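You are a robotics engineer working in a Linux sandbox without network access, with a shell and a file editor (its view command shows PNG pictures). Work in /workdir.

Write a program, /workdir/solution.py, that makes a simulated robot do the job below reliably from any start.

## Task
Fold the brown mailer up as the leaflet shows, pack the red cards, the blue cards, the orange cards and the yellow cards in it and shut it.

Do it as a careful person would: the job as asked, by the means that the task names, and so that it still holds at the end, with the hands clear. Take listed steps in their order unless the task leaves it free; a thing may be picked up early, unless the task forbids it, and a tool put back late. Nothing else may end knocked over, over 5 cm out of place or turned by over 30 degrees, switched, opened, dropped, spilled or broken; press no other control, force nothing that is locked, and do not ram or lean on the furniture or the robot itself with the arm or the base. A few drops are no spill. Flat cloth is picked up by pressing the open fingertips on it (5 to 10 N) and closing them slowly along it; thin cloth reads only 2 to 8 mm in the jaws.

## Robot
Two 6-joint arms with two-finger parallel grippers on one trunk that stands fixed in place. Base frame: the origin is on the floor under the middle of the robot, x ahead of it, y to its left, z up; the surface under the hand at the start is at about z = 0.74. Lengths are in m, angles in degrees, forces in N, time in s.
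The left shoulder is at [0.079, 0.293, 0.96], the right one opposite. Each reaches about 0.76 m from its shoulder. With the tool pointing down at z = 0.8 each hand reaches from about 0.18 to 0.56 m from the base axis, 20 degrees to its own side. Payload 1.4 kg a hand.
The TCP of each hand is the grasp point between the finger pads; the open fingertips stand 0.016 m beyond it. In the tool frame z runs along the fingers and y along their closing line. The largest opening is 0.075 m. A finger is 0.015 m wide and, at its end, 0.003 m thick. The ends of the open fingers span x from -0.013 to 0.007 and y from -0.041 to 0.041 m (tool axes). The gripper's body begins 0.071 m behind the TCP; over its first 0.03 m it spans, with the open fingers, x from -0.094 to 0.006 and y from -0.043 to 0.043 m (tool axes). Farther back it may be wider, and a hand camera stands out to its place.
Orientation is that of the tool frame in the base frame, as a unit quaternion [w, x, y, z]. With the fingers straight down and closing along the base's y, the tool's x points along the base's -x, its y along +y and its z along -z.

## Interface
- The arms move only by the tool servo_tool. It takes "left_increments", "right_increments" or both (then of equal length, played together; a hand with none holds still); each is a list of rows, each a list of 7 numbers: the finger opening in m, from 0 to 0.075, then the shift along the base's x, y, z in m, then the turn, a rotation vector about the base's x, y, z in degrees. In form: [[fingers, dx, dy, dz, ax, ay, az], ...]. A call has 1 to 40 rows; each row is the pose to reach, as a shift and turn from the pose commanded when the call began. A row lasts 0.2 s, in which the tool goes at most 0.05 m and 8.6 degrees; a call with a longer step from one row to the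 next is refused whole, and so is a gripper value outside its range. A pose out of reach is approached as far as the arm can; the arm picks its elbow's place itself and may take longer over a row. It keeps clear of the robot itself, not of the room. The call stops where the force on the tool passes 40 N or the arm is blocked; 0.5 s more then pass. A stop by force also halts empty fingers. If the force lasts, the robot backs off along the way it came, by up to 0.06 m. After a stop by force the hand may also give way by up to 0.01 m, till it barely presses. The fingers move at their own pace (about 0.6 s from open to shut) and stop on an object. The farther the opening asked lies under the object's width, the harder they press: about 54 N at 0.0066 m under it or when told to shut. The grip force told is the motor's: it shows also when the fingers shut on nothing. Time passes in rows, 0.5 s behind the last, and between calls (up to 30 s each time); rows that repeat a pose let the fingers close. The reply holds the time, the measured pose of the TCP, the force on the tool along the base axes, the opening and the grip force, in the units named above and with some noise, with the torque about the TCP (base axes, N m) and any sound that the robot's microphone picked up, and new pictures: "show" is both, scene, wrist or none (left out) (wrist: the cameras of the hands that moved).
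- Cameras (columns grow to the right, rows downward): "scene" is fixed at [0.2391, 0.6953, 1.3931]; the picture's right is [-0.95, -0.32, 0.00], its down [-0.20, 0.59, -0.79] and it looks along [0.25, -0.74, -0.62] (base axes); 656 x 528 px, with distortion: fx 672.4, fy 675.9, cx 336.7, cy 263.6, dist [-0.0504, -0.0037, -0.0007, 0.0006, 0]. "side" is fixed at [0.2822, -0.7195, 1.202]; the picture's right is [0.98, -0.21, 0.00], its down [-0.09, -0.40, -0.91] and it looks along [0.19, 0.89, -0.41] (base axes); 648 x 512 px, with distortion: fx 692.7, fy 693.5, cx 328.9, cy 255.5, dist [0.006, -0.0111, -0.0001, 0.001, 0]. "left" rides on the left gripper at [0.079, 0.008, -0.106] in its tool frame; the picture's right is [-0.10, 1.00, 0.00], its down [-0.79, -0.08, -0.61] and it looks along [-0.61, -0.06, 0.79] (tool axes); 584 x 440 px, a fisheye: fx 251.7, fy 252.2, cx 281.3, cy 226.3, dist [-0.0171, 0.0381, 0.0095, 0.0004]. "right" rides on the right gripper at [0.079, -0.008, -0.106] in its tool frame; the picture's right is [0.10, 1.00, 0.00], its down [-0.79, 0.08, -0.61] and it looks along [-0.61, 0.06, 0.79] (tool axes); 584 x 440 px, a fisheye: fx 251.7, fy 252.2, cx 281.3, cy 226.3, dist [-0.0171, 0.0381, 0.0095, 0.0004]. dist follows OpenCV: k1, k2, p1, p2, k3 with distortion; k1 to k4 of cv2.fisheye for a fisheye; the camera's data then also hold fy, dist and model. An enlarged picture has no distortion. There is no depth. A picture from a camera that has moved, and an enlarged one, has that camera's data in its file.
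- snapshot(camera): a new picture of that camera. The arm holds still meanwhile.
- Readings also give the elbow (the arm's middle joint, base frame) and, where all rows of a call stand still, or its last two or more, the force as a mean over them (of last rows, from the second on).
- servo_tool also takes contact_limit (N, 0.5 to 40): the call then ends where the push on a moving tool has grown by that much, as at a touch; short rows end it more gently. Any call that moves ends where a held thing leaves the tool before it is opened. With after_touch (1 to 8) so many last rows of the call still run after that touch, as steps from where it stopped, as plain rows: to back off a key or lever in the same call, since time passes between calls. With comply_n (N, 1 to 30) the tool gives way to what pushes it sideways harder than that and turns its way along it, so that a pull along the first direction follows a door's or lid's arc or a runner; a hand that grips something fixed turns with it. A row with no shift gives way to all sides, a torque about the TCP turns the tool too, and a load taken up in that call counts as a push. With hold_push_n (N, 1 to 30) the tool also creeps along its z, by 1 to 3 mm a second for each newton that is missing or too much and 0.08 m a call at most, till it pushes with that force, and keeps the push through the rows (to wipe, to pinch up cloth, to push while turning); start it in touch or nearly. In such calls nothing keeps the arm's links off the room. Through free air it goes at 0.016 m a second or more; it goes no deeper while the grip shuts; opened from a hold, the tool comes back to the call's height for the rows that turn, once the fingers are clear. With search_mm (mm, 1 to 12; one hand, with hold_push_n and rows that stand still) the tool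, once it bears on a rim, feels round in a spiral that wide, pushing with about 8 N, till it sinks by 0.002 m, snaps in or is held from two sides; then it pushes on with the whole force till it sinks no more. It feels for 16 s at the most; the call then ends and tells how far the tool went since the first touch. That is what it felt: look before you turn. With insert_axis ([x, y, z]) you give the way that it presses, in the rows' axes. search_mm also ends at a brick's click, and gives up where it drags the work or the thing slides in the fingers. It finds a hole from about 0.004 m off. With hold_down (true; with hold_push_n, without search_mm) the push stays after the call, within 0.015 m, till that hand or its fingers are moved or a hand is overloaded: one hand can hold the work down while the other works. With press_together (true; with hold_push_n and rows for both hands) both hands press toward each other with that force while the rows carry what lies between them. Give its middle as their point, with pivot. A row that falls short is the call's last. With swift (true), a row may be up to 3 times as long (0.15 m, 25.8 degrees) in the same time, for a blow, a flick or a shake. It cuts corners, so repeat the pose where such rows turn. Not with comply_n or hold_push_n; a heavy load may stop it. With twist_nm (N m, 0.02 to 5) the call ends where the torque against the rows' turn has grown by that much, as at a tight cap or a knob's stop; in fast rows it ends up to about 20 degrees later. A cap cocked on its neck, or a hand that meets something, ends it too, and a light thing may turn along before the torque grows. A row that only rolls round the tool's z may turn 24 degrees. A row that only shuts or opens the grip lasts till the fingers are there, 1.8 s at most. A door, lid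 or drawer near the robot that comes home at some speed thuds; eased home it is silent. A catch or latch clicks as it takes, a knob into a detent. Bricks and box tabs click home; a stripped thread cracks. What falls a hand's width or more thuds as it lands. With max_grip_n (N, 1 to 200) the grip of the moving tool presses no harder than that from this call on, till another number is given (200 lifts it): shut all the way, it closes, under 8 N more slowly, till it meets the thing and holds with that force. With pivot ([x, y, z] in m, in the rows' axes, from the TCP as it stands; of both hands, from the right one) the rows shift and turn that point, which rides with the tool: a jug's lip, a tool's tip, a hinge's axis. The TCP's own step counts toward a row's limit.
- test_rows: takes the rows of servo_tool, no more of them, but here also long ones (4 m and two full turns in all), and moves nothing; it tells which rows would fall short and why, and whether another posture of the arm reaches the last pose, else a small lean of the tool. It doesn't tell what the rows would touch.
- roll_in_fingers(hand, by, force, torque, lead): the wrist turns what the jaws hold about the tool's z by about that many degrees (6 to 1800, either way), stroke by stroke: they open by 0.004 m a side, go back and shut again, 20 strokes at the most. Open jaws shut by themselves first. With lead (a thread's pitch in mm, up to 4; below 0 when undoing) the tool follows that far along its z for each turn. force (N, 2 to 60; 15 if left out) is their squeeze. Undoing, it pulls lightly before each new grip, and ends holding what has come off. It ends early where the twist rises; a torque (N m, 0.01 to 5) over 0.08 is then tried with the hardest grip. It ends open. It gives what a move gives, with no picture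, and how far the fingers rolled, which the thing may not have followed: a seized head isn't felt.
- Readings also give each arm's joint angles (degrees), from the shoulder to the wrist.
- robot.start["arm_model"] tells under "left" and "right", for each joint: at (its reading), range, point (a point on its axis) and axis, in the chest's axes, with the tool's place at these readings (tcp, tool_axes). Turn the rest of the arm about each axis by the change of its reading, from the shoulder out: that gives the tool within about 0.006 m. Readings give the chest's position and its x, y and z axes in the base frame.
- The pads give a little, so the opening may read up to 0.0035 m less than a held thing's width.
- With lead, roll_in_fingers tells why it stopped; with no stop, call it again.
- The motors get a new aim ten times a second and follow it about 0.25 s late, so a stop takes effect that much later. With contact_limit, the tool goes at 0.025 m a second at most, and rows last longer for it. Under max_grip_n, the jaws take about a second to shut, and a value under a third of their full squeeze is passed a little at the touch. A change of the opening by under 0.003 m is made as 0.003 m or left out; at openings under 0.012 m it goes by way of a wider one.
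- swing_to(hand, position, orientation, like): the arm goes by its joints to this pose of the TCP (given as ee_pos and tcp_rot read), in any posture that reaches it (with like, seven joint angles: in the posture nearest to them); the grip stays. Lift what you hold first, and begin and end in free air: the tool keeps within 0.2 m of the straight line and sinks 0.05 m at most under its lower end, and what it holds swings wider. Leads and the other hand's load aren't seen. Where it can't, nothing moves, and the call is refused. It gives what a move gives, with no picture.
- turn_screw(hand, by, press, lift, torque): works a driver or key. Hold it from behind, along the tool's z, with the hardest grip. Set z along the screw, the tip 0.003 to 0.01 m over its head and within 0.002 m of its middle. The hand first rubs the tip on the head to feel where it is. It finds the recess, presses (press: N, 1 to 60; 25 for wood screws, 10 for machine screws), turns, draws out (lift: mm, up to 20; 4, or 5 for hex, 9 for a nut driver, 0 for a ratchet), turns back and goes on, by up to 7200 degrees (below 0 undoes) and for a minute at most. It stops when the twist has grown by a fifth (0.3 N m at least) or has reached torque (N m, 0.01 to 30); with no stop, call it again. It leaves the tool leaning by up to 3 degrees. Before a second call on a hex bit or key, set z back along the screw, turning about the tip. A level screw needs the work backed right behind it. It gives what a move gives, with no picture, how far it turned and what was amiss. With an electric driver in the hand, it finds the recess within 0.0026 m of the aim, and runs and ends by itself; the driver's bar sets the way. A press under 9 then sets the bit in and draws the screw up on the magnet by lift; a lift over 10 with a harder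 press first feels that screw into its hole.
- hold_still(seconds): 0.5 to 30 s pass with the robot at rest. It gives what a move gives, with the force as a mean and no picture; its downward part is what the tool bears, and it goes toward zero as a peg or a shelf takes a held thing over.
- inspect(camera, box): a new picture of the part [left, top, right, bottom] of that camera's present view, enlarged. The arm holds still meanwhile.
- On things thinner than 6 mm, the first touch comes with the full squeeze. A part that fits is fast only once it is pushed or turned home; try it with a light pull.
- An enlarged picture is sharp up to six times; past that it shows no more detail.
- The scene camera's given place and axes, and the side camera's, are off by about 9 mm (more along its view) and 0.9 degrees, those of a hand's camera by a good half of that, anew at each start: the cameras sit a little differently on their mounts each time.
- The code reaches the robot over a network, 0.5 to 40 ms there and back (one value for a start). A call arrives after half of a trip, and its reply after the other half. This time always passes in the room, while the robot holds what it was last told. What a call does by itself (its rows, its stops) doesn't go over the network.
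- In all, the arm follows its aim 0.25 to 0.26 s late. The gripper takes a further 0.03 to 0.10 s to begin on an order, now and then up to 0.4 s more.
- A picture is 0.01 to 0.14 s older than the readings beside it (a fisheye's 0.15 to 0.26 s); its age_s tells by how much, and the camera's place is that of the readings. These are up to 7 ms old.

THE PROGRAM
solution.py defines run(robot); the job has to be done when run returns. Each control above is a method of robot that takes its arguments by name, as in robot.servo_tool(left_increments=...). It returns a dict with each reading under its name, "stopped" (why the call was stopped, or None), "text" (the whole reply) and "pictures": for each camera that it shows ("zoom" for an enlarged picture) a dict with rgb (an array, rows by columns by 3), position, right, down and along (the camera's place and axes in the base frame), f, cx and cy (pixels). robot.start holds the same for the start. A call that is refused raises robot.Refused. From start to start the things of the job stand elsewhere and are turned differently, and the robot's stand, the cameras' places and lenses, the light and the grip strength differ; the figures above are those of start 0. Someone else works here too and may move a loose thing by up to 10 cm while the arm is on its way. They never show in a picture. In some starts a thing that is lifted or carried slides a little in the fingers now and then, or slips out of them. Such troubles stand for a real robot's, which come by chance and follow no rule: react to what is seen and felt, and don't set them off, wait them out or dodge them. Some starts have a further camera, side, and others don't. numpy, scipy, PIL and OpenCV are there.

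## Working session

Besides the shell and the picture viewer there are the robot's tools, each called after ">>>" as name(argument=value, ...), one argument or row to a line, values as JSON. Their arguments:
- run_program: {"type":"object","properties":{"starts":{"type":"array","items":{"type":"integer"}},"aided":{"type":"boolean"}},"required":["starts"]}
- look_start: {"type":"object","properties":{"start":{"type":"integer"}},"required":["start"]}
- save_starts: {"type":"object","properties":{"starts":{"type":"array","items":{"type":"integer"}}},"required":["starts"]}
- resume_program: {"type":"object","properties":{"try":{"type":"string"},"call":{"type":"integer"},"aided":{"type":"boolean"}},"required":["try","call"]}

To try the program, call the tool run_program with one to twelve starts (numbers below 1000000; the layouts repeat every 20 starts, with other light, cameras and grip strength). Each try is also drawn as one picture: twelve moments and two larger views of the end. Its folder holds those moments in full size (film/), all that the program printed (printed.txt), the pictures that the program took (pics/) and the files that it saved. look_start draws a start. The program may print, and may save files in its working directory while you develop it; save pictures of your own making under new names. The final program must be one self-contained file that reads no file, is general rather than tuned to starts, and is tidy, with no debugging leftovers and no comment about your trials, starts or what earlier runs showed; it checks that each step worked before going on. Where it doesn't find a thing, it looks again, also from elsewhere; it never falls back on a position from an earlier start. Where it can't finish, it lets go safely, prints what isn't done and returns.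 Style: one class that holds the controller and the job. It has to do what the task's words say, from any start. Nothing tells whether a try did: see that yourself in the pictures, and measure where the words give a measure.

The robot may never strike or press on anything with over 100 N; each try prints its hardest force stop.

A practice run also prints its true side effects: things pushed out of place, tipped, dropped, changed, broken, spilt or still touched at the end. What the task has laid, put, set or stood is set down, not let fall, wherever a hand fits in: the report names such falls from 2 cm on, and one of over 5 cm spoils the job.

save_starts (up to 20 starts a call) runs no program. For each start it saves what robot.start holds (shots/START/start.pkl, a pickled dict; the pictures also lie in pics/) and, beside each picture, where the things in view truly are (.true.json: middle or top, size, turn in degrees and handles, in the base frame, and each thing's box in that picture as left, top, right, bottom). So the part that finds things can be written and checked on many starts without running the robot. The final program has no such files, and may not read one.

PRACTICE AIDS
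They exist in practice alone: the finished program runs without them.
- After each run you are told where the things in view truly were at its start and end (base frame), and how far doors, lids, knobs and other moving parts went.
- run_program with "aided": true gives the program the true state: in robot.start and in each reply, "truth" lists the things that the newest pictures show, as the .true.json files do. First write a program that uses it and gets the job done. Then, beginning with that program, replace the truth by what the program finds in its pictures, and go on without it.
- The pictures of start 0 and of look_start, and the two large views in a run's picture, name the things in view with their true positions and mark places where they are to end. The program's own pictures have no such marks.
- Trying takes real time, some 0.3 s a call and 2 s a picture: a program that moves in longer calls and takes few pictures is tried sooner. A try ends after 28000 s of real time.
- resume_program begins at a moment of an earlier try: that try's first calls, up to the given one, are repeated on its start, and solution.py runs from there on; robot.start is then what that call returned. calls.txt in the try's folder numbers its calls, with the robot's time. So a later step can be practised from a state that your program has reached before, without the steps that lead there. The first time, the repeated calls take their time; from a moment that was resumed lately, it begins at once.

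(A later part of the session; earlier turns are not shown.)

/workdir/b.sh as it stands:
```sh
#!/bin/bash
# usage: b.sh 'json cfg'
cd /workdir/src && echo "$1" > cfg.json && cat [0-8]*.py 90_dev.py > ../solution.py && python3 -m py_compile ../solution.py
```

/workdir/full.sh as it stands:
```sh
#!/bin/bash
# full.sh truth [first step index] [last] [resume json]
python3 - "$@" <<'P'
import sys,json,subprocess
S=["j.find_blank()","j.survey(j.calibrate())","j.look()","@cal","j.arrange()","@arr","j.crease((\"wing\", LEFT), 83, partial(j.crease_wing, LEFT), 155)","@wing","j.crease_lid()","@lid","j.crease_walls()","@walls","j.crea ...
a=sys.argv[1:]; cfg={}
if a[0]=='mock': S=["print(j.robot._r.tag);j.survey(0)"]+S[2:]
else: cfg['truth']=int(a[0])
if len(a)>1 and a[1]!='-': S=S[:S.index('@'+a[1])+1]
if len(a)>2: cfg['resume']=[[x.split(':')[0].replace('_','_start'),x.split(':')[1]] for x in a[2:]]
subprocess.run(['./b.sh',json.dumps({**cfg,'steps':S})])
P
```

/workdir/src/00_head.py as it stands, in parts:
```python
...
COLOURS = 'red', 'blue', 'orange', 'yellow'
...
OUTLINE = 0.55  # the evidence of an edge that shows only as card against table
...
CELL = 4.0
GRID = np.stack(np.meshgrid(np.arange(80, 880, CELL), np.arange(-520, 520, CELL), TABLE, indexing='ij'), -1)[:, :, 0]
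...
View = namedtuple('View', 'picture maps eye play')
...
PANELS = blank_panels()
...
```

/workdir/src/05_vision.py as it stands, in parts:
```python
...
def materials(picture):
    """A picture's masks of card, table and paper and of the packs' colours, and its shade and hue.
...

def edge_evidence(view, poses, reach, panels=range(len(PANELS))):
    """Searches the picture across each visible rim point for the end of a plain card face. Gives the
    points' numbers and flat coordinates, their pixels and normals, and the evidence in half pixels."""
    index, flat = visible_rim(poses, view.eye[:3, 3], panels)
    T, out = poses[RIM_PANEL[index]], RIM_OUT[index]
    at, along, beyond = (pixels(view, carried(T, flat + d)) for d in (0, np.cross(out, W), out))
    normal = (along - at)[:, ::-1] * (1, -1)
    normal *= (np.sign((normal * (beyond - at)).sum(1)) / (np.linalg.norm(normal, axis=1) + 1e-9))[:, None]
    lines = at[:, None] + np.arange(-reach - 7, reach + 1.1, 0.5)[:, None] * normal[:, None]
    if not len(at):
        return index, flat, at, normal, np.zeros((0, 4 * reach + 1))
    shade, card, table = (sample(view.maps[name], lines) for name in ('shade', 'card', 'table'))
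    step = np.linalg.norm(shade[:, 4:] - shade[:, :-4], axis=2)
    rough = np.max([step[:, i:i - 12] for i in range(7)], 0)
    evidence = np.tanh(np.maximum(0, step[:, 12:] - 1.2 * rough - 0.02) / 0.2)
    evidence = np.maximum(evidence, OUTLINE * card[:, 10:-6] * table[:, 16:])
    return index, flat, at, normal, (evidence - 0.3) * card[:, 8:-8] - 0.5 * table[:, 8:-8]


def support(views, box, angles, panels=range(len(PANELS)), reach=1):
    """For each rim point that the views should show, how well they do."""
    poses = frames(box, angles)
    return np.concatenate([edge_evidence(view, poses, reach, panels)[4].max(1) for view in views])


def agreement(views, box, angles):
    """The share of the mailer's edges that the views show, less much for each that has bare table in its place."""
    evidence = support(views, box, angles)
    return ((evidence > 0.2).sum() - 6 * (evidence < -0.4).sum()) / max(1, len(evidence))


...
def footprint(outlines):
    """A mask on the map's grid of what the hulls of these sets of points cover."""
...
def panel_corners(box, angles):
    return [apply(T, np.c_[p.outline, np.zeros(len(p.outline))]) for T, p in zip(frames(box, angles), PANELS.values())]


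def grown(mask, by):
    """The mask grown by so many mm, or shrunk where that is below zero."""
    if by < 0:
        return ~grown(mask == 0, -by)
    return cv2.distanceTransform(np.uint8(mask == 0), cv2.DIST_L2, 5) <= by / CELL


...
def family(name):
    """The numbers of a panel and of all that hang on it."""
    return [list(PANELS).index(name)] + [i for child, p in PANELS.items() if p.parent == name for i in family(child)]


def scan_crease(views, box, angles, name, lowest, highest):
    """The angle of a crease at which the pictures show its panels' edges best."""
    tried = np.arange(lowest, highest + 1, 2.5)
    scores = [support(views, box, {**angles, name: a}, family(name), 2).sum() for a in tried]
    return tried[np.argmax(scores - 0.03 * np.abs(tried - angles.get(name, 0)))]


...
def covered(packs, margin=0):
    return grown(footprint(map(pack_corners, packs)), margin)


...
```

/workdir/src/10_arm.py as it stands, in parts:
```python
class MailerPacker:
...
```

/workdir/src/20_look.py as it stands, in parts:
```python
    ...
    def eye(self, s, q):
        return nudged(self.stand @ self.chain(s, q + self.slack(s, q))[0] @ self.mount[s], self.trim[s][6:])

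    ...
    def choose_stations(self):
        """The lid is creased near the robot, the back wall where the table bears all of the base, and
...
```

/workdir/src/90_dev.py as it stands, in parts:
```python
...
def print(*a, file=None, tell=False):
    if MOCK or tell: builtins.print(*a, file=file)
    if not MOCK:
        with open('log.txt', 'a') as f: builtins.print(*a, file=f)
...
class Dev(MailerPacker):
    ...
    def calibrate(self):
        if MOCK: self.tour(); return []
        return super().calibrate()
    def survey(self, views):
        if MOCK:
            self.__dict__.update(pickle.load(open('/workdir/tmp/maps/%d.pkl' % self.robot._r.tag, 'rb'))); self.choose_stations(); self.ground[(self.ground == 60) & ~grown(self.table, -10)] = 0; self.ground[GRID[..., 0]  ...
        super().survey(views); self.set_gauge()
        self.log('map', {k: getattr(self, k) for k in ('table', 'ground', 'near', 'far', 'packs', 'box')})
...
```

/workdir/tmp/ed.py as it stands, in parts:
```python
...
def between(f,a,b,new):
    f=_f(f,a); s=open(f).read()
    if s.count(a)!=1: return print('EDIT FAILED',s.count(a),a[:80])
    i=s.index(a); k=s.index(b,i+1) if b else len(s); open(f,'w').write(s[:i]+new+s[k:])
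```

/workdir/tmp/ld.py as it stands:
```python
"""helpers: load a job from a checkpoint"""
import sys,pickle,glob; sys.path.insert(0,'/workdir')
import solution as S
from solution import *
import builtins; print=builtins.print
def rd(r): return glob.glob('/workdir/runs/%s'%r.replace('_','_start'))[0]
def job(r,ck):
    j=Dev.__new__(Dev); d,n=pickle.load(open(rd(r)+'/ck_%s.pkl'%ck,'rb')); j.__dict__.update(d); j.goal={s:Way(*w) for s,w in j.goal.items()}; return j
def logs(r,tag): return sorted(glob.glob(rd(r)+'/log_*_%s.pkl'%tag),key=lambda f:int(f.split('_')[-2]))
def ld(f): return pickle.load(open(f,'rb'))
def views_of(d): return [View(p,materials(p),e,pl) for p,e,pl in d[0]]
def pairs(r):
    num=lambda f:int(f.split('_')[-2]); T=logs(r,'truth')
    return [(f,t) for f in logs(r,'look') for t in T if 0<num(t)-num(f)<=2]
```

```bash
cd /workdir && cat tmp/ed.py && cat tmp/bench.py && cat tmp/mockall.sh && cat src/90_dev.py | head -160
```

```text
import glob
def _f(f,a):
    f='/workdir/src/%s.py'%{'F':'30_fold','A':'10_arm','P':'25_pack','L':'20_look','D':'90_dev','V':'05_vision','H':'00_head','C':'08_class'}.get(f,f)
    return ([g for g in [f]+sorted(glob.glob('/workdir/src/*.py')) if a in open(g).read()]+[f])[0]
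def sub(f,a,b,n=1):
    f=_f(f,a); s=open(f).read()
    if s.count(a)==0 or n and s.count(a)>1: return print('EDIT FAILED',s.count(a),a[:80])
    open(f,'w').write(s.replace(a,b))
def between(f,a,b,new):
    f=_f(f,a); s=open(f).read()
    if s.count(a)!=1: return print('EDIT FAILED',s.count(a),a[:80])
    i=s.index(a); k=s.index(b,i+1) if b else len(s); open(f,'w').write(s[:i]+new+s[k:])
"""bench.py 'python stmt' : replays logged looks"""
import sys; sys.path.insert(0,'/workdir/tmp')
from ld import *
exec(sys.argv[1]); cv2.setNumThreads(1)
R={}
for r in sys.argv[2:] or ['096_%d'%k for k in (22,29,30,33,35,36)]:
    for i,(f,t) in enumerate(pairs(r)[3:]):
        d=ld(f); tb,ta,fresh=ld(t)[:3]; n=int(f.split('_')[-2])
        stage='shut' if d[2].get('lid')==90 else 'lidup' if d[2].get('lid',-70)>-20 and d[2].get('back') else 'built' if d[2].get(('outer',1))==90 else 'walls' if d[2].get('back') else 'flat'
        if stage=='flat' and not d[3] or stage in('flat','walls','built') and i%2: continue
        j=Dev.__new__(Dev); j.locked={k:90 for k in d[2] if d[2][k]==90 and k not in('lid','flap') and k[0]!='wing' and ('outer',-1) in d[2]}
        fit=j.match(views_of(d),d[1],d[2],d[3]); D=inv(tb)@fit.box
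        R.setdefault(stage,[]).append((fit.score,np.linalg.norm(D[:2,3]),[fit.angles[k]-ta[k] for k in d[3] if k in fresh]+[fit.angles['lid']-91 for _ in range(stage=='shut')]))
for k,v in R.items():
    s=np.array([x[0] for x in v]); e=np.array([x[1] for x in v]); a=np.abs(np.concatenate([[0]]+[x[2] for x in v]))
    print(sys.argv[1],k,len(v),'score min %.2f med %.2f'%(s.min(),np.median(s)),'pos med %.1f max %.1f'%(np.median(e),e.max()),'ang med %.1f p90 %.1f max %.0f'%(np.median(a),np.percentile(a,90),a.max()))
cd /workdir; export OMP_NUM_THREADS=1
python3 dev/mock2.py ${1:-0,1,2,3,4,5,6,7,8,9} -v > tmp/a.txt 2>&1 & python3 dev/mock2.py ${2:-10,11,12,13,14,15,16,17,18,19} -v > tmp/b.txt 2>&1; wait
python3 - <<'P'
import re,collections
T=open('/workdir/tmp/a.txt').read()+open('/workdir/tmp/b.txt').read(); G=collections.defaultdict(dict); story=[]
for l in T.split('\n'):
    if l.startswith('!!'):
        m=re.match(r"!! (\d+) call \d+ (\[.*?\]) (\{.*)",l); w=[x for x in eval(m[2]) if not x.startswith(('insist','attempt','<','crease:','bend'))]
        for k,v in eval(m[3]).items():
            key=(' '.join(w[-2:]),k,str(v[1][1:])[:44] if 'card' not in k else ''); G[key][m[1]]=min(v[0],G[key].get(m[1],99))
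    elif re.match(r'\d+$',l): story.append('\n'+l+':')
    elif l.startswith(('shift','drag')): story.append(l[0]+l.split()[1][0])
    elif l.startswith(('SETBACK','CRASH','left','Trace','  File')) or 'Error' in l: story.append('<'+l[:150]+'>')
print(' '.join(story).replace('\n','| '))
for k,v in sorted(G.items()):
    if 'park' not in k[0] or 'ik' not in k[1]: print(*k,' '.join('%s:%d'%x for x in v.items()) if len(v)<7 else '%d layouts, min %d'%(len(v),min(v.values())))
P

import pickle, json, time, os
np.set_printoptions(precision=1, suppress=True, linewidth=170)
MOCK = False
import builtins
def print(*a, file=None, tell=False):
    if MOCK or tell: builtins.print(*a, file=file)
    if not MOCK:
        with open('log.txt', 'a') as f: builtins.print(*a, file=f)
CFG = json.load(open('/workdir/src/cfg.json'))
NAMES = {'front wall': 'front', 'back wall': 'back', 'lid': 'lid', 'tuck flap': 'flap', 'lid flap': 'flap', 'flap': 'flap'}
for _s in HAND:
    for _a, _b in (('back ear', 'back ear'), ('front ear', 'front ear'), ('outer wall', 'outer'), ('wall top', 'top'), ('inner wall', 'inner'), ('lid wing', 'wing')):
        NAMES[HAND[_s] + ' ' + _a] = (_b, _s)
def short(n): return n if isinstance(n, str) else ''.join(w[0] for w in n[0].split()) + 'LR'[n[1] < 0]
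class Proxy:
    def __init__(s, robot): s._r = robot; s.n = 0; s.start = robot.start; s.Refused = robot.Refused
    def __getattr__(s, name):
        f = getattr(s._r, name)
        def g(**kw):
            s.n += 1; r = f(**kw)
            odd = [l for l in r['text'].split('\n') if name == 'servo_tool' and not l.startswith(('t:', 'left_', 'right_', 'chest', 'left joints allow', 'right joints allow', 'stops so far'))]
            if odd: print('NOTE', s.n, [o[:230] for o in odd])
            F = [np.linalg.norm(r.get(h + '_wrist_force', 0)) for h in HAND.values()]
            if max(F) > 32 and name == 'servo_tool':
                import traceback; print('FORCE', s.n, np.round(F), [x.name for x in traceback.extract_stack()[-6:-3]])
            if name == 'hold_still' and hasattr(s, 'job'): s.job.reading = r
            return r
        return g
class Dev(MailerPacker):
    def dev_hook(self, *a): pass
    def trace(self, panel, a, f, off):
        true = ''
        if CFG.get('truth', 1) and not MOCK and len(self.traced) % 3 == 2 and CFG.get('trace'): self.peek(None, at=apply(panel_poses(self.angles)[panel], PANELS[panel].point), cams=('scene',)); true = '=%.0f' % self.fresh.get(panel, -99) + (',%.0f,%.0f' % tuple(self.fresh.get((k, panel[1]), -99) for k in ('top', 'inner')) if panel[0] == 'outer' else '')
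        self.traced.append('%.0f%s/%.1f(%.0f,%.0f)' % (a, true, f, *off[:2]))
    def bend(self, s, panel, *a, **k):
        self.traced = []; r = super().bend(s, panel, *a, **k)
        if not MOCK: print('  B', short(panel), ' '.join(self.traced))
        return r
    def load(self, s): return np.full(3, 1e-9) * 0 + [0, 0, 1e-9] if MOCK else super().load(s)
    def log(self, tag, data):
        if not MOCK: pickle.dump(data, open('log_%03d_%s.pkl' % (self.robot.n, tag), 'wb'))
    def set_gauge(self):
        if MOCK or not CFG.get('truth', 1): return
        self.peek(None); self.gauge = self.box @ inv(self.true_box); D = inv(self.true_box) @ self.box
        print('gauge', D[:3, 3], '%.1f' % np.degrees(rotvec(D[:3, :3])[2]), 'near', self.near[:2, 3])
    def calibrate(self):
        if MOCK: self.tour(); return []
        return super().calibrate()
    def survey(self, views):
        if MOCK:
            self.__dict__.update(pickle.load(open('/workdir/tmp/maps/%d.pkl' % self.robot._r.tag, 'rb'))); self.choose_stations(); self.ground[(self.ground == 60) & ~grown(self.table, -10)] = 0; self.ground[GRID[..., 0] < 175] = 125; return
        super().survey(views); self.set_gauge()
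        self.log('map', {k: getattr(self, k) for k in ('table', 'ground', 'near', 'far', 'packs', 'box')})
    def find_packs(self, *a):
        if MOCK:
            self.packs.update({c: T for c, T in getattr(self, 'mock_packs', {}).items() if c not in self.packs and c not in self.packed}); return True
        old = dict(self.packs); r = super().find_packs(*a)
        for c in old:
            if np.linalg.norm((old[c] - self.packs[c])[:2, 3]) > 10: print('WARN moved', c, old[c][:2, 3].round(), self.packs[c][:2, 3].round(), '#%d' % self.robot.n)
        return r
    def view(self, s):
        return View(None, None, None, None) if MOCK else super().view(s)
    def holds_pack(self, s): return MOCK or super().holds_pack(s)
    def look(self, *creases, hands=HAND):
        if MOCK:
            self.mock_packs = {**getattr(self, 'mock_packs', {}), **self.packs}; return self.park(*hands)
        super().look(*creases, hands=hands)
        if not CFG.get('truth', 1):
            return print('#%d look %.2f' % (self.robot.n, self.share), self.box[:2, 3], '%.1f' % np.degrees(rotvec(self.box[:3, :3])[2]), ' '.join('%s %.0f' % (short(k), self.angles[k]) for k in creases), '{%s}' % ' '.join(map(short, creases)))
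        box, angles, packs = self.box, dict(self.angles), dict(self.packs); self.peek(None)
        for k in angles:
            if k not in self.fresh: self.true_angles[k] = angles[k]
        D = inv(self.gauge @ self.true_box) @ box; T = self.true_angles
        print('#%d look %.2f at' % (self.robot.n, self.share), box[:2, 3].round(), '%.0f' % np.degrees(rotvec(box[:3, :3])[2]), 'err', D[:2, 3], '%.1f' % np.degrees(rotvec(D[:3, :3])[2]),
              ' '.join('%s %.0f' % (short(k), T.get(k, 0)) + '(%+.0f)' % (angles[k] - T.get(k, 0)) * (k in self.fresh) for k in angles if k in creases or abs(angles[k] - T.get(k, 0)) > 5.5), '{%s}' % ' '.join(map(short, creases)))
        self.log('truth', (self.gauge @ self.true_box, dict(T), set(self.fresh), {c: self.seen.get(c + ' cards') for c in COLOURS}, self.gauge))
        if CFG.get('truth', 1) == 2: self.box = self.gauge @ self.true_box; self.angles = {k: T.get(k, 0) for k in angles}
    def note(self, *a): print(*[np.round(x, 1) if isinstance(x, (float, np.ndarray)) else x for x in a])
    def zoom(self, cam, half=190, at=(30, 0, 45)):
        p = self.first['pictures'][cam]
        C = pose(np.stack([p['right'], p['down'], p['along']], 1), 1000 * np.array(p['position']))
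        P = apply(inv(C) @ self.box, at); u = P[:2] / P[2] * p['f'] + [p['cx'], p['cy']]; r = half * p['f'] / P[2]; h, w = p['rgb'].shape[:2]
        out = self.robot.inspect(camera=cam, box=[int(max(0, u[0] - r)), int(max(0, u[1] - r * .8)), int(min(w, u[0] + r)), int(min(h, u[1] + r * .8))])
        if not MOCK: cv2.imwrite('z%d.jpg' % self.robot.n, out['pictures']['zoom']['rgb'][..., ::-1])
        return out
    def peek(self, tag, half=230, at=(50, 0, 45), cams=('scene', 'side')):
        if MOCK or not CFG.get('truth', 1): return
        A, seen = {}, {}
        for cam in cams:
            if cam not in self.first['pictures']: continue
            for t in self.zoom(cam, half, at).get('truth') or []:
                seen[t['name']] = t
                if 'now' in t: A[NAMES.get(t['name'][13:], t['name'])] = t['now']
        self.fresh = A; self.true_angles = {**getattr(self, 'true_angles', {}), **A}; self.seen = {**getattr(self, 'seen', {}), **seen}
        m = seen.get('brown mailer'); where = ''
        if m:
            self.true_box = self.box_of(seen); D = inv(self.box) @ self.gauge @ self.true_box
            where = 'off %s %.1f tilt %s' % (D[:2, 3], np.degrees(rotvec(D[:3, :3])[2]), m['tilt'])
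        old = getattr(self, 'told', {}); self.told = dict(self.true_angles)
        if tag: print('#%d t%.0f %s:' % (self.robot.n, self.reading['t'], tag), ' '.join('%s %.0f' % (short(k), v) for k, v in sorted(A.items(), key=lambda kv: short(kv[0])) if abs(v - old.get(k, 0)) > 2), where)
    def tell(self, tag, s):
        if MOCK or not CFG.get('truth', 1): return
        D = inv(self.box) @ self.gauge @ self.true_box
        print('   #%d %s:' % (self.robot.n, tag), ' '.join('%s %.0f' % (short(k), self.fresh[k]) for k in ('front', 'back', *((n, s) for n in ('front ear', 'back ear', 'outer', 'top', 'inner'))) if k in self.fresh), D[:2, 3].round(), '%.0f' % np.degrees(rotvec(D[:3, :3])[2]), 'tilt', self.seen['brown mailer']['tilt'])
    def tips(self, s, point=(0, 0, 8), r=95):
        p = self.first['pictures'][HAND[s]]; u = project(p, apply(inv(self.mount[s]), point))
        out = self.robot.inspect(camera=HAND[s], box=[int(u[0] - r), int(u[1] - r * .6), int(u[0] + r), int(u[1] + r * .6)])
        cv2.imwrite('z%d.jpg' % self.robot.n, out['pictures']['zoom']['rgb'][..., ::-1]); return self.robot.n
    def wrench(self, s, point):
        q = self.joints(s); T, P, A = self.chain(s, q)
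        torque = (self.solve(s, self.aim[s], q)[0] - self.drive[s][1] - q) / SERVO_GIVE
        J = np.c_[np.cross(A, apply(T, point) - P) / 1000, A]; w = np.linalg.lstsq(J, torque, rcond=1e-3)[0]
        true = self.stand @ self.chain(s, q + self.slack(s, q) - DRIVE_GIVE * torque)[0]
        return self.box[:3, :3].T @ w[:3], self.box[:3, :3].T @ w[3:], inv(self.box) @ true, np.degrees(q)
    def box_of(self, seen):
        m = seen['brown mailer']; P, Q = [[0, 0]], [m['centre'][:2]]
        for n, t in seen.items():
            k = NAMES.get(n[13:])
            if k and 'pivot' in t:
                pn = PANELS[k]; T = panel_poses(self.true_angles)[pn.parent]
                if pn.parent == 'base' or (pn.parent in ('back', ) and abs(self.true_angles.get('back', 0)) < 1 and k == 'lid') or k[0] == 'top': P.append(apply(T, pn.point)[:2]); Q.append(t['pivot'][:2])
        P, Q = np.array(P, float), 1000 * np.array(Q); yaw = np.radians(m['yaw'] + 90)
        if len(P) > 2:
            p, q = P - P.mean(0), Q - Q.mean(0); y2 = np.arctan2((p[:, 0] * q[:, 1] - p[:, 1] * q[:, 0]).sum(), (p * q).sum()); yaw += np.clip(y2 - yaw, -0.009, 0.009)
        R = rot(yaw * W); return pose(R, [*(Q.mean(0) - R[:2, :2] @ P.mean(0)), 741.5])
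    def checkpoint(self, name):
        if MOCK: return
        pickle.dump(({k: ({s: tuple(w) for s, w in v.items()} if k == 'goal' else tuple(v) if k == 'last_fit' else v) for k, v in self.__dict__.items() if k not in ('robot', 'dev_hook')}, self.robot.n), open('ck_%s.pkl' % name, 'wb'))
        print('== checkpoint', name, 'call', self.robot.n)
def run(robot):
    robot = Proxy(robot)
    if CFG.get('resume'):
        ck, (d, robot.n) = min(((c, pickle.load(open('/workdir/runs/%s/ck_%s.pkl' % (r, c), 'rb'))) for r, c in CFG['resume']), key=lambda x: abs(x[1][0]['reading']['t'] - robot.start['t']))
        CFG['steps'] = CFG['steps'][CFG['steps'].index('@' + ck) + 1:]
        job = Dev.__new__(Dev); job.__dict__.update(d); job.robot = robot; job.reading = robot.start; job.goal = {s: Way(*w) for s, w in job.goal.items()}
        job.last_fit = Fit(*d.get('last_fit', (0.5, job.box, dict(job.angles))))
        if 'borne' not in d: st = job.station; job.choose_stations(); job.station = st if st[0, 3] > 390 else job.near
    else:
        job = Dev(robot); job.first = robot.start; job.true_angles = {}
        job.gauge = np.eye(4)
        if MOCK: job.box = job.box_of({t['name']: t for t in robot.start['truth']})
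        job.log('start', robot.start)
    env = dict(globals(), j=job); robot.job = job
    for i, step in enumerate(CFG['steps']):
        if step.startswith('@'): job.checkpoint(step[1:])
        else:
            try: exec(open('/workdir/src/' + step[1:]).read() if step[0] == '<' else step, env)
            except Setback as e: print('SETBACK', robot.n, step, e, tell=True); break
            except Exception:
                import traceback; print('CRASH', robot.n, step, traceback.format_exc()[-600:], tell=True); break
    print('END call %d t %.0f' % (robot.n, job.reading['t']), tell=True)
```

```bash
cd /workdir && python3 - <<'P'
import sys; sys.path.insert(0,'tmp'); from ed import *
sub('V',"def edge_evidence(view, poses, reach, panels=range(len(PANELS))):","def edge_evidence(view, poses, reach, panels=range(len(PANELS)), outline=0.0):")
sub('V',"np.maximum(evidence, OUTLINE * card","np.maximum(evidence, outline * card")
sub('V',"def support(views, box, angles, panels=range(len(PANELS)), reach=1):","def support(views, box, angles, reach=1, **options):")
sub('V',"edge_evidence(view, poses, reach, panels)[4]","edge_evidence(view, poses, reach, **options)[4]")
sub('V',"    evidence = support(views, box, angles)\n","    evidence = support(views, box, angles, outline=OUTLINE)\n")
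sub('V',"support(views, box, {**angles, name: a}, family(name), 2)","support(views, box, {**angles, name: a}, 2, panels=family(name))")
P
./full.sh 1 >/dev/null; nproc; time python3 tmp/bench.py 'pass'; cat tmp/ld.py; ls runs/096_start34 | head -30
```

```text
2
pass flat 14 score min 0.70 med 0.78 pos med 0.4 max 1.1 ang med 0.0 p90 0.0 max 0
pass walls 39 score min 0.55 med 0.67 pos med 0.5 max 1.5 ang med 1.5 p90 3.8 max 12
pass built 17 score min 0.53 med 0.57 pos med 0.9 max 1.8 ang med 0.0 p90 0.0 max 0
pass lidup 18 score min 0.33 med 0.51 pos med 1.0 max 2.5 ang med 1.1 p90 1.8 max 8
pass shut 5 score min 0.28 med 0.61 pos med 1.3 max 4.5 ang med 1.4 p90 2.0 max 2
"""helpers: load a job from a checkpoint"""
import sys,pickle,glob; sys.path.insert(0,'/workdir')
import solution as S
from solution import *
import builtins; print=builtins.print
def rd(r): return glob.glob('/workdir/runs/%s'%r.replace('_','_start'))[0]
def job(r,ck):
    j=Dev.__new__(Dev); d,n=pickle.load(open(rd(r)+'/ck_%s.pkl'%ck,'rb')); j.__dict__.update(d); j.goal={s:Way(*w) for s,w in j.goal.items()}; return j
def logs(r,tag): return sorted(glob.glob(rd(r)+'/log_*_%s.pkl'%tag),key=lambda f:int(f.split('_')[-2]))
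def ld(f): return pickle.load(open(f,'rb'))
def views_of(d): return [View(p,materials(p),e,pl) for p,e,pl in d[0]]
def pairs(r):
    num=lambda f:int(f.split('_')[-2]); T=logs(r,'truth')
    return [(f,t) for f in logs(r,'look') for t in T if 0<num(t)-num(f)<=2]
calls.txt
film
film.png
log.txt
log_000_start.pkl
log_053_tour.pkl
log_105_tour.pkl
log_157_tour.pkl
log_209_tour.pkl
pics
printed.txt
solution.py
real	2m4.015s
user	2m3.690s
sys	0m0.602s
```

```bash
cd /workdir && cat > tmp/cal.py <<'P'
"""cal.py runs: replays calibration + survey offline"""
import sys; sys.path.insert(0,'/workdir/tmp')
from ld import *
cv2.setNumThreads(1)
class R: pass
ims=[]
for r in sys.argv[1:]:
    st=ld(logs(r,'start')[0]); rb=R(); rb.start=st; rb.n=0
    rb.snapshot=lambda camera: {'pictures':{camera:st['pictures'][camera]}}
    j=MailerPacker(rb); j.log=lambda *a:0; j.note=lambda *a:print('  ',*a)
    shots=ld(logs(r,'tour')[0])
    j.tour=lambda L:[(s,q,View(p,materials(p),j.eye(s,q),(0.7,0.2))) for s,q,p in shots]
    try: j.survey(j.calibrate())
    except Setback as e: print(r,'SETBACK',e); continue
    tr={t['name']:t for t in st.get('truth',[])}
    x,y,_=GRID[j.table].T
    print(r,'near',j.near[:2,3],'borne',j.borne[0,3],'edge',x[np.abs(y-j.near[1,3])<20].min(),'ymax',y[np.abs(x-480)<40].max(),{c:(j.packs[c][:2,3]-1000*np.array(tr[c+' cards']['centre'][:2])).round().tolist() if c in j.packs and c+' cards' in tr else c in j.packs for c in COLOURS})
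    im=np.zeros(j.table.shape+(3,),np.uint8); im[j.table]=(40,120,40); im[j.ground>0]=np.clip(j.ground[j.ground>0],0,200)[:,None]+50
    im[covered(j.packs.values())]=(0,0,255); im[footprint(panel_corners(j.box,{}))>0]=(80,140,190); ims.append(im[::-1,::-1])
while len(ims)%5: ims.append(ims[0]*0)
cv2.imwrite('/workdir/tmp/m%s.png'%(1 if '096_34' in sys.argv else 2),np.vstack([np.hstack(ims[i:i+5]) for i in range(0,len(ims),5)]))
P
export OMP_NUM_THREADS=1; (python3 tmp/cal.py 096_34 096_31 096_37 096_32 096_22 > tmp/o1.txt 2>&1 & python3 tmp/cal.py 096_29 096_30 096_33 096_35 096_36 > tmp/o2.txt 2>&1; wait); cat tmp/o1.txt tmp/o2.txt
```

```text
   still 99.16897506925207
   calibration [12, 12] 5.649466914143881
096_34 near [275.   0.] borne 278.0 edge 188.0 ymax 284.0 {'red': [-18.0, 1.0], 'blue': [-15.0, 3.0], 'orange': [-17.0, 3.0], 'yellow': [-15.0, 3.0]}
   still 97.22991689750693
   calibration [12, 12] 6.733772748566875
096_31 near [302.  80.] borne 342.0 edge 252.0 ymax 380.0 {'red': [-15.0, 7.0], 'blue': [-8.0, 9.0], 'orange': [-14.0, 9.0], 'yellow': [-8.0, 11.0]}
   still 82.82548476454294
   calibration [12, 12] 5.69534738062613
096_37 near [318.  80.] borne 358.0 edge 268.0 ymax 380.0 {'red': [3.0, 7.0], 'blue': [9.0, 10.0], 'orange': [3.0, 12.0], 'yellow': [9.0, 11.0]}
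   still 98.33795013850416
   calibration [12, 12] 6.8314992455517505
096_32 near [306.  72.] borne 346.0 edge 256.0 ymax 356.0 {'red': [8.0, -36.0], 'blue': [-15.0, -27.0], 'orange': [11.0, -29.0], 'yellow': [-14.0, -32.0]}
   still 92.5207756232687
   calibration [12, 12] 5.879765762999627
096_22 near [275. -52.] borne 302.0 edge 212.0 ymax 224.0 {'red': [-5.0, -0.0], 'blue': [-7.0, 1.0], 'orange': [-4.0, 1.0], 'yellow': [-7.0, 1.0]}
   still 93.90581717451524
   calibration [12, 12] 5.659486114362594
096_29 near [275.  12.] borne 275.0 edge 136.0 ymax 296.0 {'red': [4.0, 15.0], 'blue': [14.0, 11.0], 'orange': [3.0, 10.0], 'yellow': [13.0, 12.0]}
   still 77.28531855955679
   calibration [12, 11] 6.493145039833993
096_30 near [275.  80.] borne 275.0 edge 132.0 ymax 384.0 {'red': [-3.0, 5.0], 'blue': [7.0, 6.0], 'orange': [-1.0, 8.0], 'yellow': [6.0, 9.0]}
   still 96.67590027700831
   calibration [12, 12] 6.6065650728644565
096_33 near [275.  48.] borne 275.0 edge 124.0 ymax 332.0 {'red': [-7.0, 7.0], 'blue': [-0.0, 10.0], 'orange': [-6.0, 9.0], 'yellow': [0.0, 8.0]}
   still 75.06925207756233
   calibration [10, 11] 6.742447686197259
096_35 near [275.  80.] borne 275.0 edge 132.0 ymax 372.0 {'red': [7.0, -1.0], 'blue': [8.0, 1.0], 'orange': [7.0, -1.0], 'yellow': [8.0, 0.0]}
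   still 88.08864265927978
   calibration [12, 12] 6.521903962832171
096_36 near [275. -52.] borne 275.0 edge 172.0 ymax 224.0 {'red': [1.0, -1.0], 'blue': [-3.0, 0.0], 'orange': [1.0, -1.0], 'yellow': [-0.0, -0.0]}
```

```bash
cd /workdir && ./full.sh mock >/dev/null && time bash tmp/mockall.sh | grep -v "set_crease.* card\|arms ((7, 8" | cut -c1-220
```

```text
| 0: dy so sy sb sr | 1: sb sr | 2: sb dr | 3: sr sb | 4: sy sr do | 5: sb sr | 6: sr sb | 7: so dy sy sr sb | 8: sb sr | 9: sy so sb dr so dr | 10: sy so sr sb | 11: sr dy | 12: dr sr dy | 13: sb sr sy | 14: db sb dy | 
arrange:1519 slide:1175 body right (4,) 1:25
build_side:1371 raise_side:1320 THINGS (('peg', (-19, -41, -64)),) 10:9 15:9
build_sides:1549 build_side:1375 card left  20 layouts, min -1
build_sides:1549 build_side:1375 card right  20 layouts, min -1
crease_ears:1545 crease_ear:1260 ik left ('j3',) 0:5 6:5 7:5 8:5 13:5 19:5
crease_ears:1545 crease_ear:1260 ik right ('j3',) 2:5 3:5 16:5 18:4
crease_front_wall:1161 fold_over:1122 ik right ('j3',) 2:4 3:4 16:4 18:4
crease_walls:1536 crease_back_wall:1227 AMP left ('j3',) 2:-13 11:-9 12:-9
crease_walls:1536 crease_back_wall:1243 card left  20 layouts, min 1
lift_panel:1148 pinch_up:1059 body right (9,) 9 layouts, min 22
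lift_panel:1148 pinch_up:1063 AMP right ('j3',) 11:-10 12:-10
lift_panel:1148 pinch_up:1066 AMP right ('j3',) 11:-10 12:-10
lift_panel:1148 pinch_up:1068 AMP right ('j3',) 11:-11 12:-11 17:-10
look:1676 park:1040 AMP left ('j3',) 2:-9 3:-9 16:-9 18:-9
pack:991 pick:871 AMP left ('j3',) 14:-9 19:-14
pack:991 pick:871 AMP right ('j3',) 12:-9
pack:991 pick:873 AMP left ('j3',) 19:-13
pack:991 pick:874 AMP left ('j3',) 19:-12
pack:991 pick:878 AMP left ('j3',) 14:-10 19:-15
pack:991 pick:878 AMP right ('j3',) 12:-10
pick:872 settle:588 AMP left ('j3',) 12:-9 14:-9 17:-11 18:-16 19:-13
pick:872 settle:588 AMP right ('j3',) 0:-11 10:-22
raise_side:1321 settle:588 THINGS (('peg', 5),) 10:13 15:13
set_down:889 settle:588 AMP left ('j3',) 18:-16
set_down:889 settle:588 AMP right ('j3',) 8:-10
set_down:891 let_go:895 AMP left ('j3',) 18:-15
set_down:891 let_go:895 AMP right ('j3',) 8:-9
set_down:891 let_go:896 AMP left ('j3',) 18:-11
set_down:891 let_go:896 AMP right ('j3',) 8:-9
shift_pack:909 pick:862 AMP right ('j3',) 10:-11
shift_pack:909 pick:871 AMP left ('j3',) 12:-10 17:-12 18:-18
shift_pack:909 pick:871 AMP right ('j3',) 0:-12 10:-23
shift_pack:909 pick:873 AMP left ('j3',) 12:-9 17:-11 18:-16
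shift_pack:909 pick:873 AMP right ('j3',) 0:-11 10:-19
shift_pack:909 pick:874 AMP left ('j3',) 12:-9 17:-11 18:-15
shift_pack:909 pick:874 AMP right ('j3',) 0:-10 10:-17
shift_pack:909 pick:878 AMP left ('j3',) 12:-10 17:-12 18:-20
shift_pack:909 pick:878 AMP right ('j3',) 0:-12 10:-31
shift_pack:910 set_down:887 AMP left ('j3',) 18:-18
shift_pack:910 set_down:887 AMP right ('j3',) 0:-10 8:-11 10:-12
shift_pack:910 set_down:890 AMP left ('j3',) 18:-15
shift_pack:910 set_down:890 AMP right ('j3',) 8:-9
shift_pack:913 drag_pack:937 AMP right ('j3',) 0:-10 11:-15
shift_pack:913 drag_pack:938 AMP right ('j3',) 0:-10 11:-14
swing_up:1573 raise_lid:1403 card left  20 layouts, min -1
swing_up:1573 raise_lid:1403 card right  9 layouts, min 4
swing_up:1573 raise_lid:1404 ik left ('j3',) 10:5 11:5 12:5 17:5
swing_up:1573 raise_lid:1408 ik left ('j3',) 10:2 11:2 12:2 15:2 17:2
real	2m22.407s
user	4m24.461s
sys	0m0.261s
```

View /workdir/tmp/m1.png

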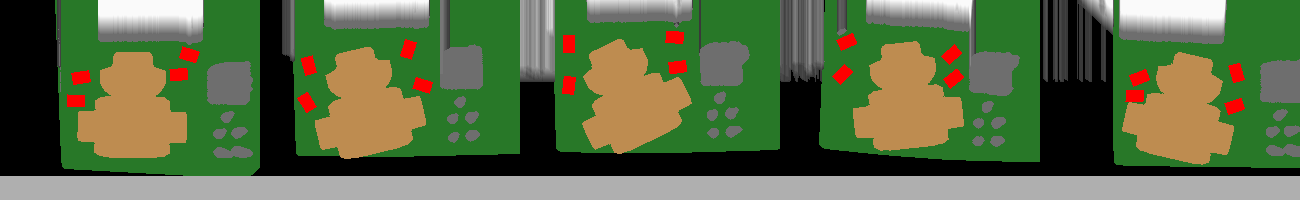

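```bash
cd /workdir && grep -c "SETBACK\|CRASH" tmp/a.txt tmp/b.txt; python3 - <<'P'
import sys; sys.path.insert(0,'tmp'); from ed import *
between('L',"        other = grown(grown((green < 2)","        self.choose_stations()","""        other = grown(grown((green < 2) & ~loose & (GRID[..., 0] > GRID[self.table][:, 0].min() + 20), -8), 8) & grown(self.table, -10)
        leaflet = other & (paper >= 2) & (GRID[..., 0] > 550)
        self.ground = np.max([60 * other, 1.9 * CELL * np.cumsum(leaflet, 0), 125 * (GRID[..., 0] < 175)], 0)
""")
P
./full.sh 1; OMP_NUM_THREADS=1 python3 tmp/cal.py 096_34 096_31 096_37 096_32 096_22 | grep -c near
```

```text
tmp/a.txt:0
tmp/b.txt:0
5
```

View /workdir/tmp/m1.png

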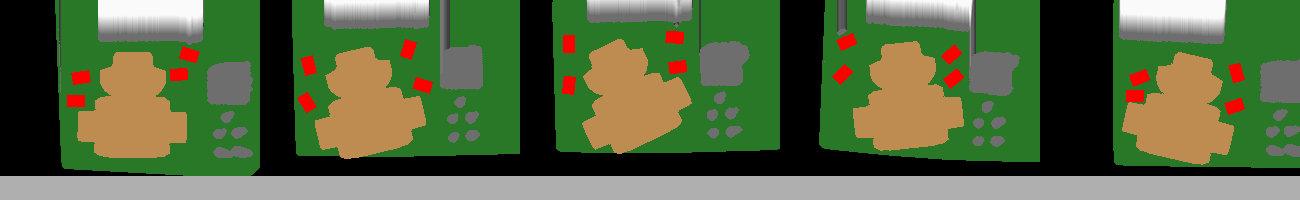

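```bash
cd /workdir && python3 - <<'P'
import sys; sys.path.insert(0,'tmp'); from ed import *
between('L',"        leaflet = other & (paper >= 2)","        self.choose_stations()","""        leaflet = 1.9 * CELL * np.cumsum(other & (paper >= 2) & (GRID[..., 0] > 550), 0)
        self.ground = np.max([60 * other, leaflet * grown(grown(leaflet, -20), 32), 125 * (GRID[..., 0] < 175)], 0)
""")
P
./full.sh 1; OMP_NUM_THREADS=1 python3 tmp/cal.py 096_34 096_32 | grep -c near
```

```text
2
```

>>> run_program(
  starts=[38,39,31,37,32,34,40,41,43,44,45,47],
  aided=true,
)

```text
start 38: the program ran to its end; ended at 1207 s after 709 calls; force stops 0; side effects: none; picture: runs/097_start38/film.png
truly, at the start (base frame, m): brown mailer middle [0.359, -0.143, 0.741], turned -91.0 degrees; red cards middle [0.512, 0.086, 0.749], turned 16.0 degrees; brown mailer inside top [0.363, -0.143, 0.743], turned -91.0 degrees; blue cards middle [0.488, -0.334, 0.749], turned -45.0 degrees; orange cards middle [0.655, 0.003, 0.749], turned 72.0 degrees; yellow cards middle [0.632, -0.323, 0.749], turned 176.0 degrees; brown mailer right outer wall middle [0.358, -0.266, 0.741], turned to 0.0 degrees (shut 90.0, open 0.0); brown mailer right wall top middle [0.358, -0.298, 0.741], turned to 0.0 degrees (shut 90.0, open 0.0); brown mailer right inner wall middle [0.357, -0.33, 0.741], turned to 0.0 degrees (shut 90.0, open 0.0); brown mailer right back ear middle [0.45, -0.263, 0.741], turned to 0.0 degrees (shut 90.0, open 0.0); brown mailer right front ear middle [0.266, -0.261, 0.741], turned to -0.0 degrees (shut 90.0, open 0.0); brown mailer back wall middle [0.452, -0.144, 0.741], turned to -0.0 degrees (shut 90.0, open 0.0); brown mailer front wall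 middle [0.266, -0.142, 0.741], turned to 0.0 degrees (shut 90.0, open 0.0); brown mailer right lid wing middle [0.544, -0.248, 0.741], turned to 0.0 degrees (shut 90.0, open 0.0); pink ticket roll middle [0.356, -0.458, 0.755], turned -40.0 degrees; pink ticket roll middle [0.284, -0.46, 0.755], turned -90.0 degrees
truly, at the end (base frame, m): brown mailer middle [0.413, -0.046, 0.742], turned -83.0 degrees; red cards middle [0.569, 0.114, 0.749], turned 91.0 degrees; brown mailer inside top [0.417, -0.045, 0.743], turned -83.0 degrees; blue cards middle [0.488, -0.334, 0.749], turned -45.0 degrees; orange cards middle [0.656, 0.124, 0.749], turned 92.0 degrees; yellow cards middle [0.632, -0.323, 0.749], turned 176.0 degrees; brown mailer left wall top middle [0.403, 0.044, 0.799], turned to 95.0 degrees (shut 90.0, open 0.0); brown mailer right wall top middle [0.423, -0.135, 0.799], turned to 93.6 degrees (shut 90.0, open 0.0); brown mailer right front ear middle [0.388, -0.139, 0.77], turned to 89.6 degrees (shut 90.0, open 0.0); brown mailer left outer wall middle [0.402, 0.047, 0.771], turned to 89.6 degrees (shut 90.0, open 0.0); brown mailer right outer wall middle [0.424, -0.139, 0.771], turned to 89.5 degrees (shut 90.0, open 0.0); brown mailer left inner wall middle [0.403, 0.041, 0.77], turned to 85.4 degrees (shut 90.0, open 0.0); brown mailer right inner wall middle [0.423, -0.131, 0.771], turned to 85.7 degrees (shut 90.0, open 0.0); brown mailer left front ear middle [0.367, 0.04, 0.77], turned to 89.6 degrees (shut 90.0, open 0.0); brown mailer left back ear middle [0.438, 0.048, 0.77], turned to 89.6 degrees (shut 90.0, open 0.0); brown mailer left lid wing middle [0.522, 0.05, 0.84], turned to 89.7 degrees (shut 90.0, open 0.0)
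truly, parts that move: brown mailer right outer wall turns from 90 (shut) to 0 (open) degrees: 0 at the start, -0.1 to 90 on the way, 89.5 at the end; brown mailer right wall top turns from 90 (shut) to 0 (open) degrees: 0 at the start, -0.1 to 97.5 on the way, 93.6 at the end; brown mailer right inner wall turns from 90 (shut) to 0 (open) degrees: 0 at the start, -0.1 to 109.2 on the way, 85.7 at the end; brown mailer right back ear turns from 90 (shut) to 0 (open) degrees: 0 at the start, -4.4 to 151.2 on the way, 89.6 at the end; brown mailer right front ear turns from 90 (shut) to 0 (open) degrees: -0 at the start, -18.1 to 152.9 on the way, 89.6 at the end; brown mailer back wall turns from 90 (shut) to 0 (open) degrees: -0 at the start, -0 to 136.8 on the way, 89.1 at the end; brown mailer front wall turns from 90 (shut) to 0 (open) degrees: 0 at the start, 0 to 142.7 on the way, 89.1 at the end; brown mailer right lid wing turns from 90 (shut) to 0 (open) degrees: 0 at the start, 0 to 158.2 on the way, 94.4 at the end
SETBACK 709 j.pack_all() the red cards are not in the mailer
END call 709 t 1206

start 39: the program ran to its end; ended at 1609 s after 967 calls; force stops 1, the hardest at 143 N; side effects: none; picture: runs/097_start39/film.png
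truly, at the start (base frame, m): brown mailer middle [0.326, 0.06, 0.741], turned -113.0 degrees; red cards middle [0.569, 0.188, 0.749], turned -108.0 degrees; brown mailer inside top [0.33, 0.059, 0.743], turned -113.0 degrees; blue cards middle [0.342, -0.214, 0.749], turned -77.0 degrees; orange cards middle [0.705, 0.225, 0.749], turned -75.0 degrees; yellow cards middle [0.568, -0.185, 0.749], turned -153.0 degrees; pink ticket roll middle [0.31, -0.382, 0.755], turned -15.0 degrees; pink ticket roll middle [0.238, -0.383, 0.755], turned -65.0 degrees; pink ticket roll middle [0.372, -0.338, 0.755], turned 10.0 degrees; brown mailer left front ear middle [0.289, 0.205, 0.741], turned to -0.0 degrees (shut 90.0, open 0.0); brown mailer front wall middle [0.241, 0.097, 0.741], turned to 0.0 degrees (shut 90.0, open 0.0); brown mailer left outer wall middle [0.375, 0.173, 0.741], turned to 0.0 degrees (shut 90.0, open 0.0); pink ticket roll middle [0.306, -0.308, 0.755], turned -40.0 degrees; brown mailer left wall top middle [0.388, 0.202, 0.741], turned to 0.0 degrees (shut 90.0, open 0.0); brown mailer left inner wall middle [0.401, 0.232, 0.741], turned to 0.0 degrees (shut 90.0, open 0.0); pink ticket roll middle [0.234, -0.31, 0.755], turned -90.0 degrees
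truly, at the end (base frame, m): brown mailer middle [0.451, 0.029, 0.741], turned -82.0 degrees; red cards middle [0.479, 0.071, 0.752], turned -173.0 degrees; brown mailer inside top [0.455, 0.03, 0.743], turned -82.0 degrees; blue cards middle [0.488, -0.001, 0.752], turned 9.0 degrees; orange cards middle [0.419, 0.065, 0.752], turned -172.0 degrees; yellow cards middle [0.428, -0.012, 0.752], turned 8.0 degrees; brown mailer left wall top middle [0.439, 0.119, 0.8], turned to 88.3 degrees (shut 90.0, open 0.0); brown mailer right wall top middle [0.463, -0.06, 0.799], turned to 93.5 degrees (shut 90.0, open 0.0); brown mailer right front ear middle [0.428, -0.065, 0.77], turned to 89.6 degrees (shut 90.0, open 0.0); brown mailer left front ear middle [0.404, 0.114, 0.77], turned to 89.6 degrees (shut 90.0, open 0.0); brown mailer left outer wall middle [0.439, 0.122, 0.771], turned to 89.5 degrees (shut 90.0, open 0.0); brown mailer left lid wing middle [0.44, 0.109, 0.776], turned to 93.8 degrees (shut 90.0, open 0.0); brown mailer left inner wall middle [0.44, 0.115, 0.771], turned to 91.0 degrees (shut 90.0, open 0.0); brown mailer right outer wall middle [0.464, -0.063, 0.771], turned to 89.5 degrees (shut 90.0, open 0.0); brown mailer right lid wing middle [0.462, -0.051, 0.776], turned to 93.0 degrees (shut 90.0, open 0.0); brown mailer right inner wall middle [0.463, -0.056, 0.771], turned to 85.8 degrees (shut 90.0, open 0.0)
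truly, parts that move: brown mailer left front ear turns from 90 (shut) to 0 (open) degrees: -0 at the start, -21.1 to 147.8 on the way, 89.6 at the end; brown mailer front wall turns from 90 (shut) to 0 (open) degrees: 0 at the start, 0 to 143.8 on the way, 89.4 at the end; brown mailer left outer wall turns from 90 (shut) to 0 (open) degrees: 0 at the start, -0.1 to 90.3 on the way, 89.5 at the end; brown mailer left wall top turns from 90 (shut) to 0 (open) degrees: 0 at the start, 0 to 98.3 on the way, 88.3 at the end; brown mailer left inner wall turns from 90 (shut) to 0 (open) degrees: 0 at the start, 0 to 99.1 on the way, 91 at the end; brown mailer right inner wall turns from 90 (shut) to 0 (open) degrees: 0 at the start, 0 to 110.1 on the way, 85.8 at the end; brown mailer right wall top turns from 90 (shut) to 0 (open) degrees: 0 at the start, 0 to 97.9 on the way, 93.5 at the end; brown mailer left back ear turns from 90 (shut) to 0 (open) degrees: 0 at the start, -7.2 to 149.6 on the way, 89.6 at the end
END call 967 t 1608

start 31: the program ran to its end; ended at 723 s after 398 calls; force stops 0; side effects: none; picture: runs/097_start31/film.png
truly, at the start (base frame, m): brown mailer middle [0.397, 0.07, 0.741], turned -78.0 degrees; red cards middle [0.483, 0.323, 0.749], turned 120.0 degrees; brown mailer inside top [0.401, 0.071, 0.743], turned -78.0 degrees; blue cards middle [0.544, -0.142, 0.749], turned -18.0 degrees; orange cards middle [0.629, 0.314, 0.749], turned -76.0 degrees; yellow cards middle [0.688, -0.087, 0.749], turned 73.0 degrees; pink ticket roll middle [0.338, -0.333, 0.755], turned -65.0 degrees; pink ticket roll middle [0.41, -0.332, 0.755], turned -15.0 degrees; pink ticket roll middle [0.334, -0.26, 0.755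], turned -90.0 degrees; pink ticket roll middle [0.472, -0.288, 0.755], turned 10.0 degrees; pink ticket roll middle [0.406, -0.258, 0.755], turned -40.0 degrees; peg stand middle [0.597, -0.29, 0.767], turned -90.0 degrees; brown mailer left inner wall middle [0.357, 0.253, 0.741], turned to 0.0 degrees (shut 90.0, open 0.0); brown mailer left wall top middle [0.364, 0.221, 0.741], turned to 0.0 degrees (shut 90.0, open 0.0); brown mailer left front ear middle [0.282, 0.166, 0.741], turned to -0.0 degrees (shut 90.0, open 0.0); brown mailer right inner wall middle [0.437, -0.112, 0.741], turned to 0.0 degrees (shut 90.0, open 0.0)
truly, at the end (base frame, m): brown mailer middle [0.396, 0.076, 0.741], turned -90.0 degrees; red cards middle [0.479, 0.338, 0.749], turned 89.0 degrees; brown mailer inside top [0.4, 0.076, 0.743], turned -90.0 degrees; blue cards middle [0.544, -0.142, 0.749], turned -18.0 degrees; orange cards middle [0.629, 0.314, 0.749], turned -76.0 degrees; yellow cards middle [0.688, -0.087, 0.749], turned 73.0 degrees; brown mailer right inner wall middle [0.396, -0.11, 0.742], turned to -0.0 degrees (shut 90.0, open 0.0); brown mailer left wall top middle [0.396, 0.231, 0.742], turned to 0.2 degrees (shut 90.0, open 0.0); brown mailer left inner wall middle [0.396, 0.263, 0.742], turned to -0.1 degrees (shut 90.0, open 0.0); brown mailer right wall top middle [0.396, -0.078, 0.742], turned to 0.3 degrees (shut 90.0, open 0.0); brown mailer left outer wall middle [0.396, 0.199, 0.742], turned to 0.1 degrees (shut 90.0, open 0.0); brown mailer left front ear middle [0.306, 0.195, 0.75], turned to 0.0 degrees (shut 90.0, open 0.0); brown mailer left back ear middle [0.47, 0.195, 0.768], turned to -1.0 degrees (shut 90.0, open 0.0); brown mailer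 right outer wall middle [0.396, -0.046, 0.742], turned to 0.1 degrees (shut 90.0, open 0.0); brown mailer right front ear middle [0.305, -0.042, 0.75], turned to 0.0 degrees (shut 90.0, open 0.0); brown mailer right back ear middle [0.469, -0.042, 0.768], turned to -1.0 degrees (shut 90.0, open 0.0)
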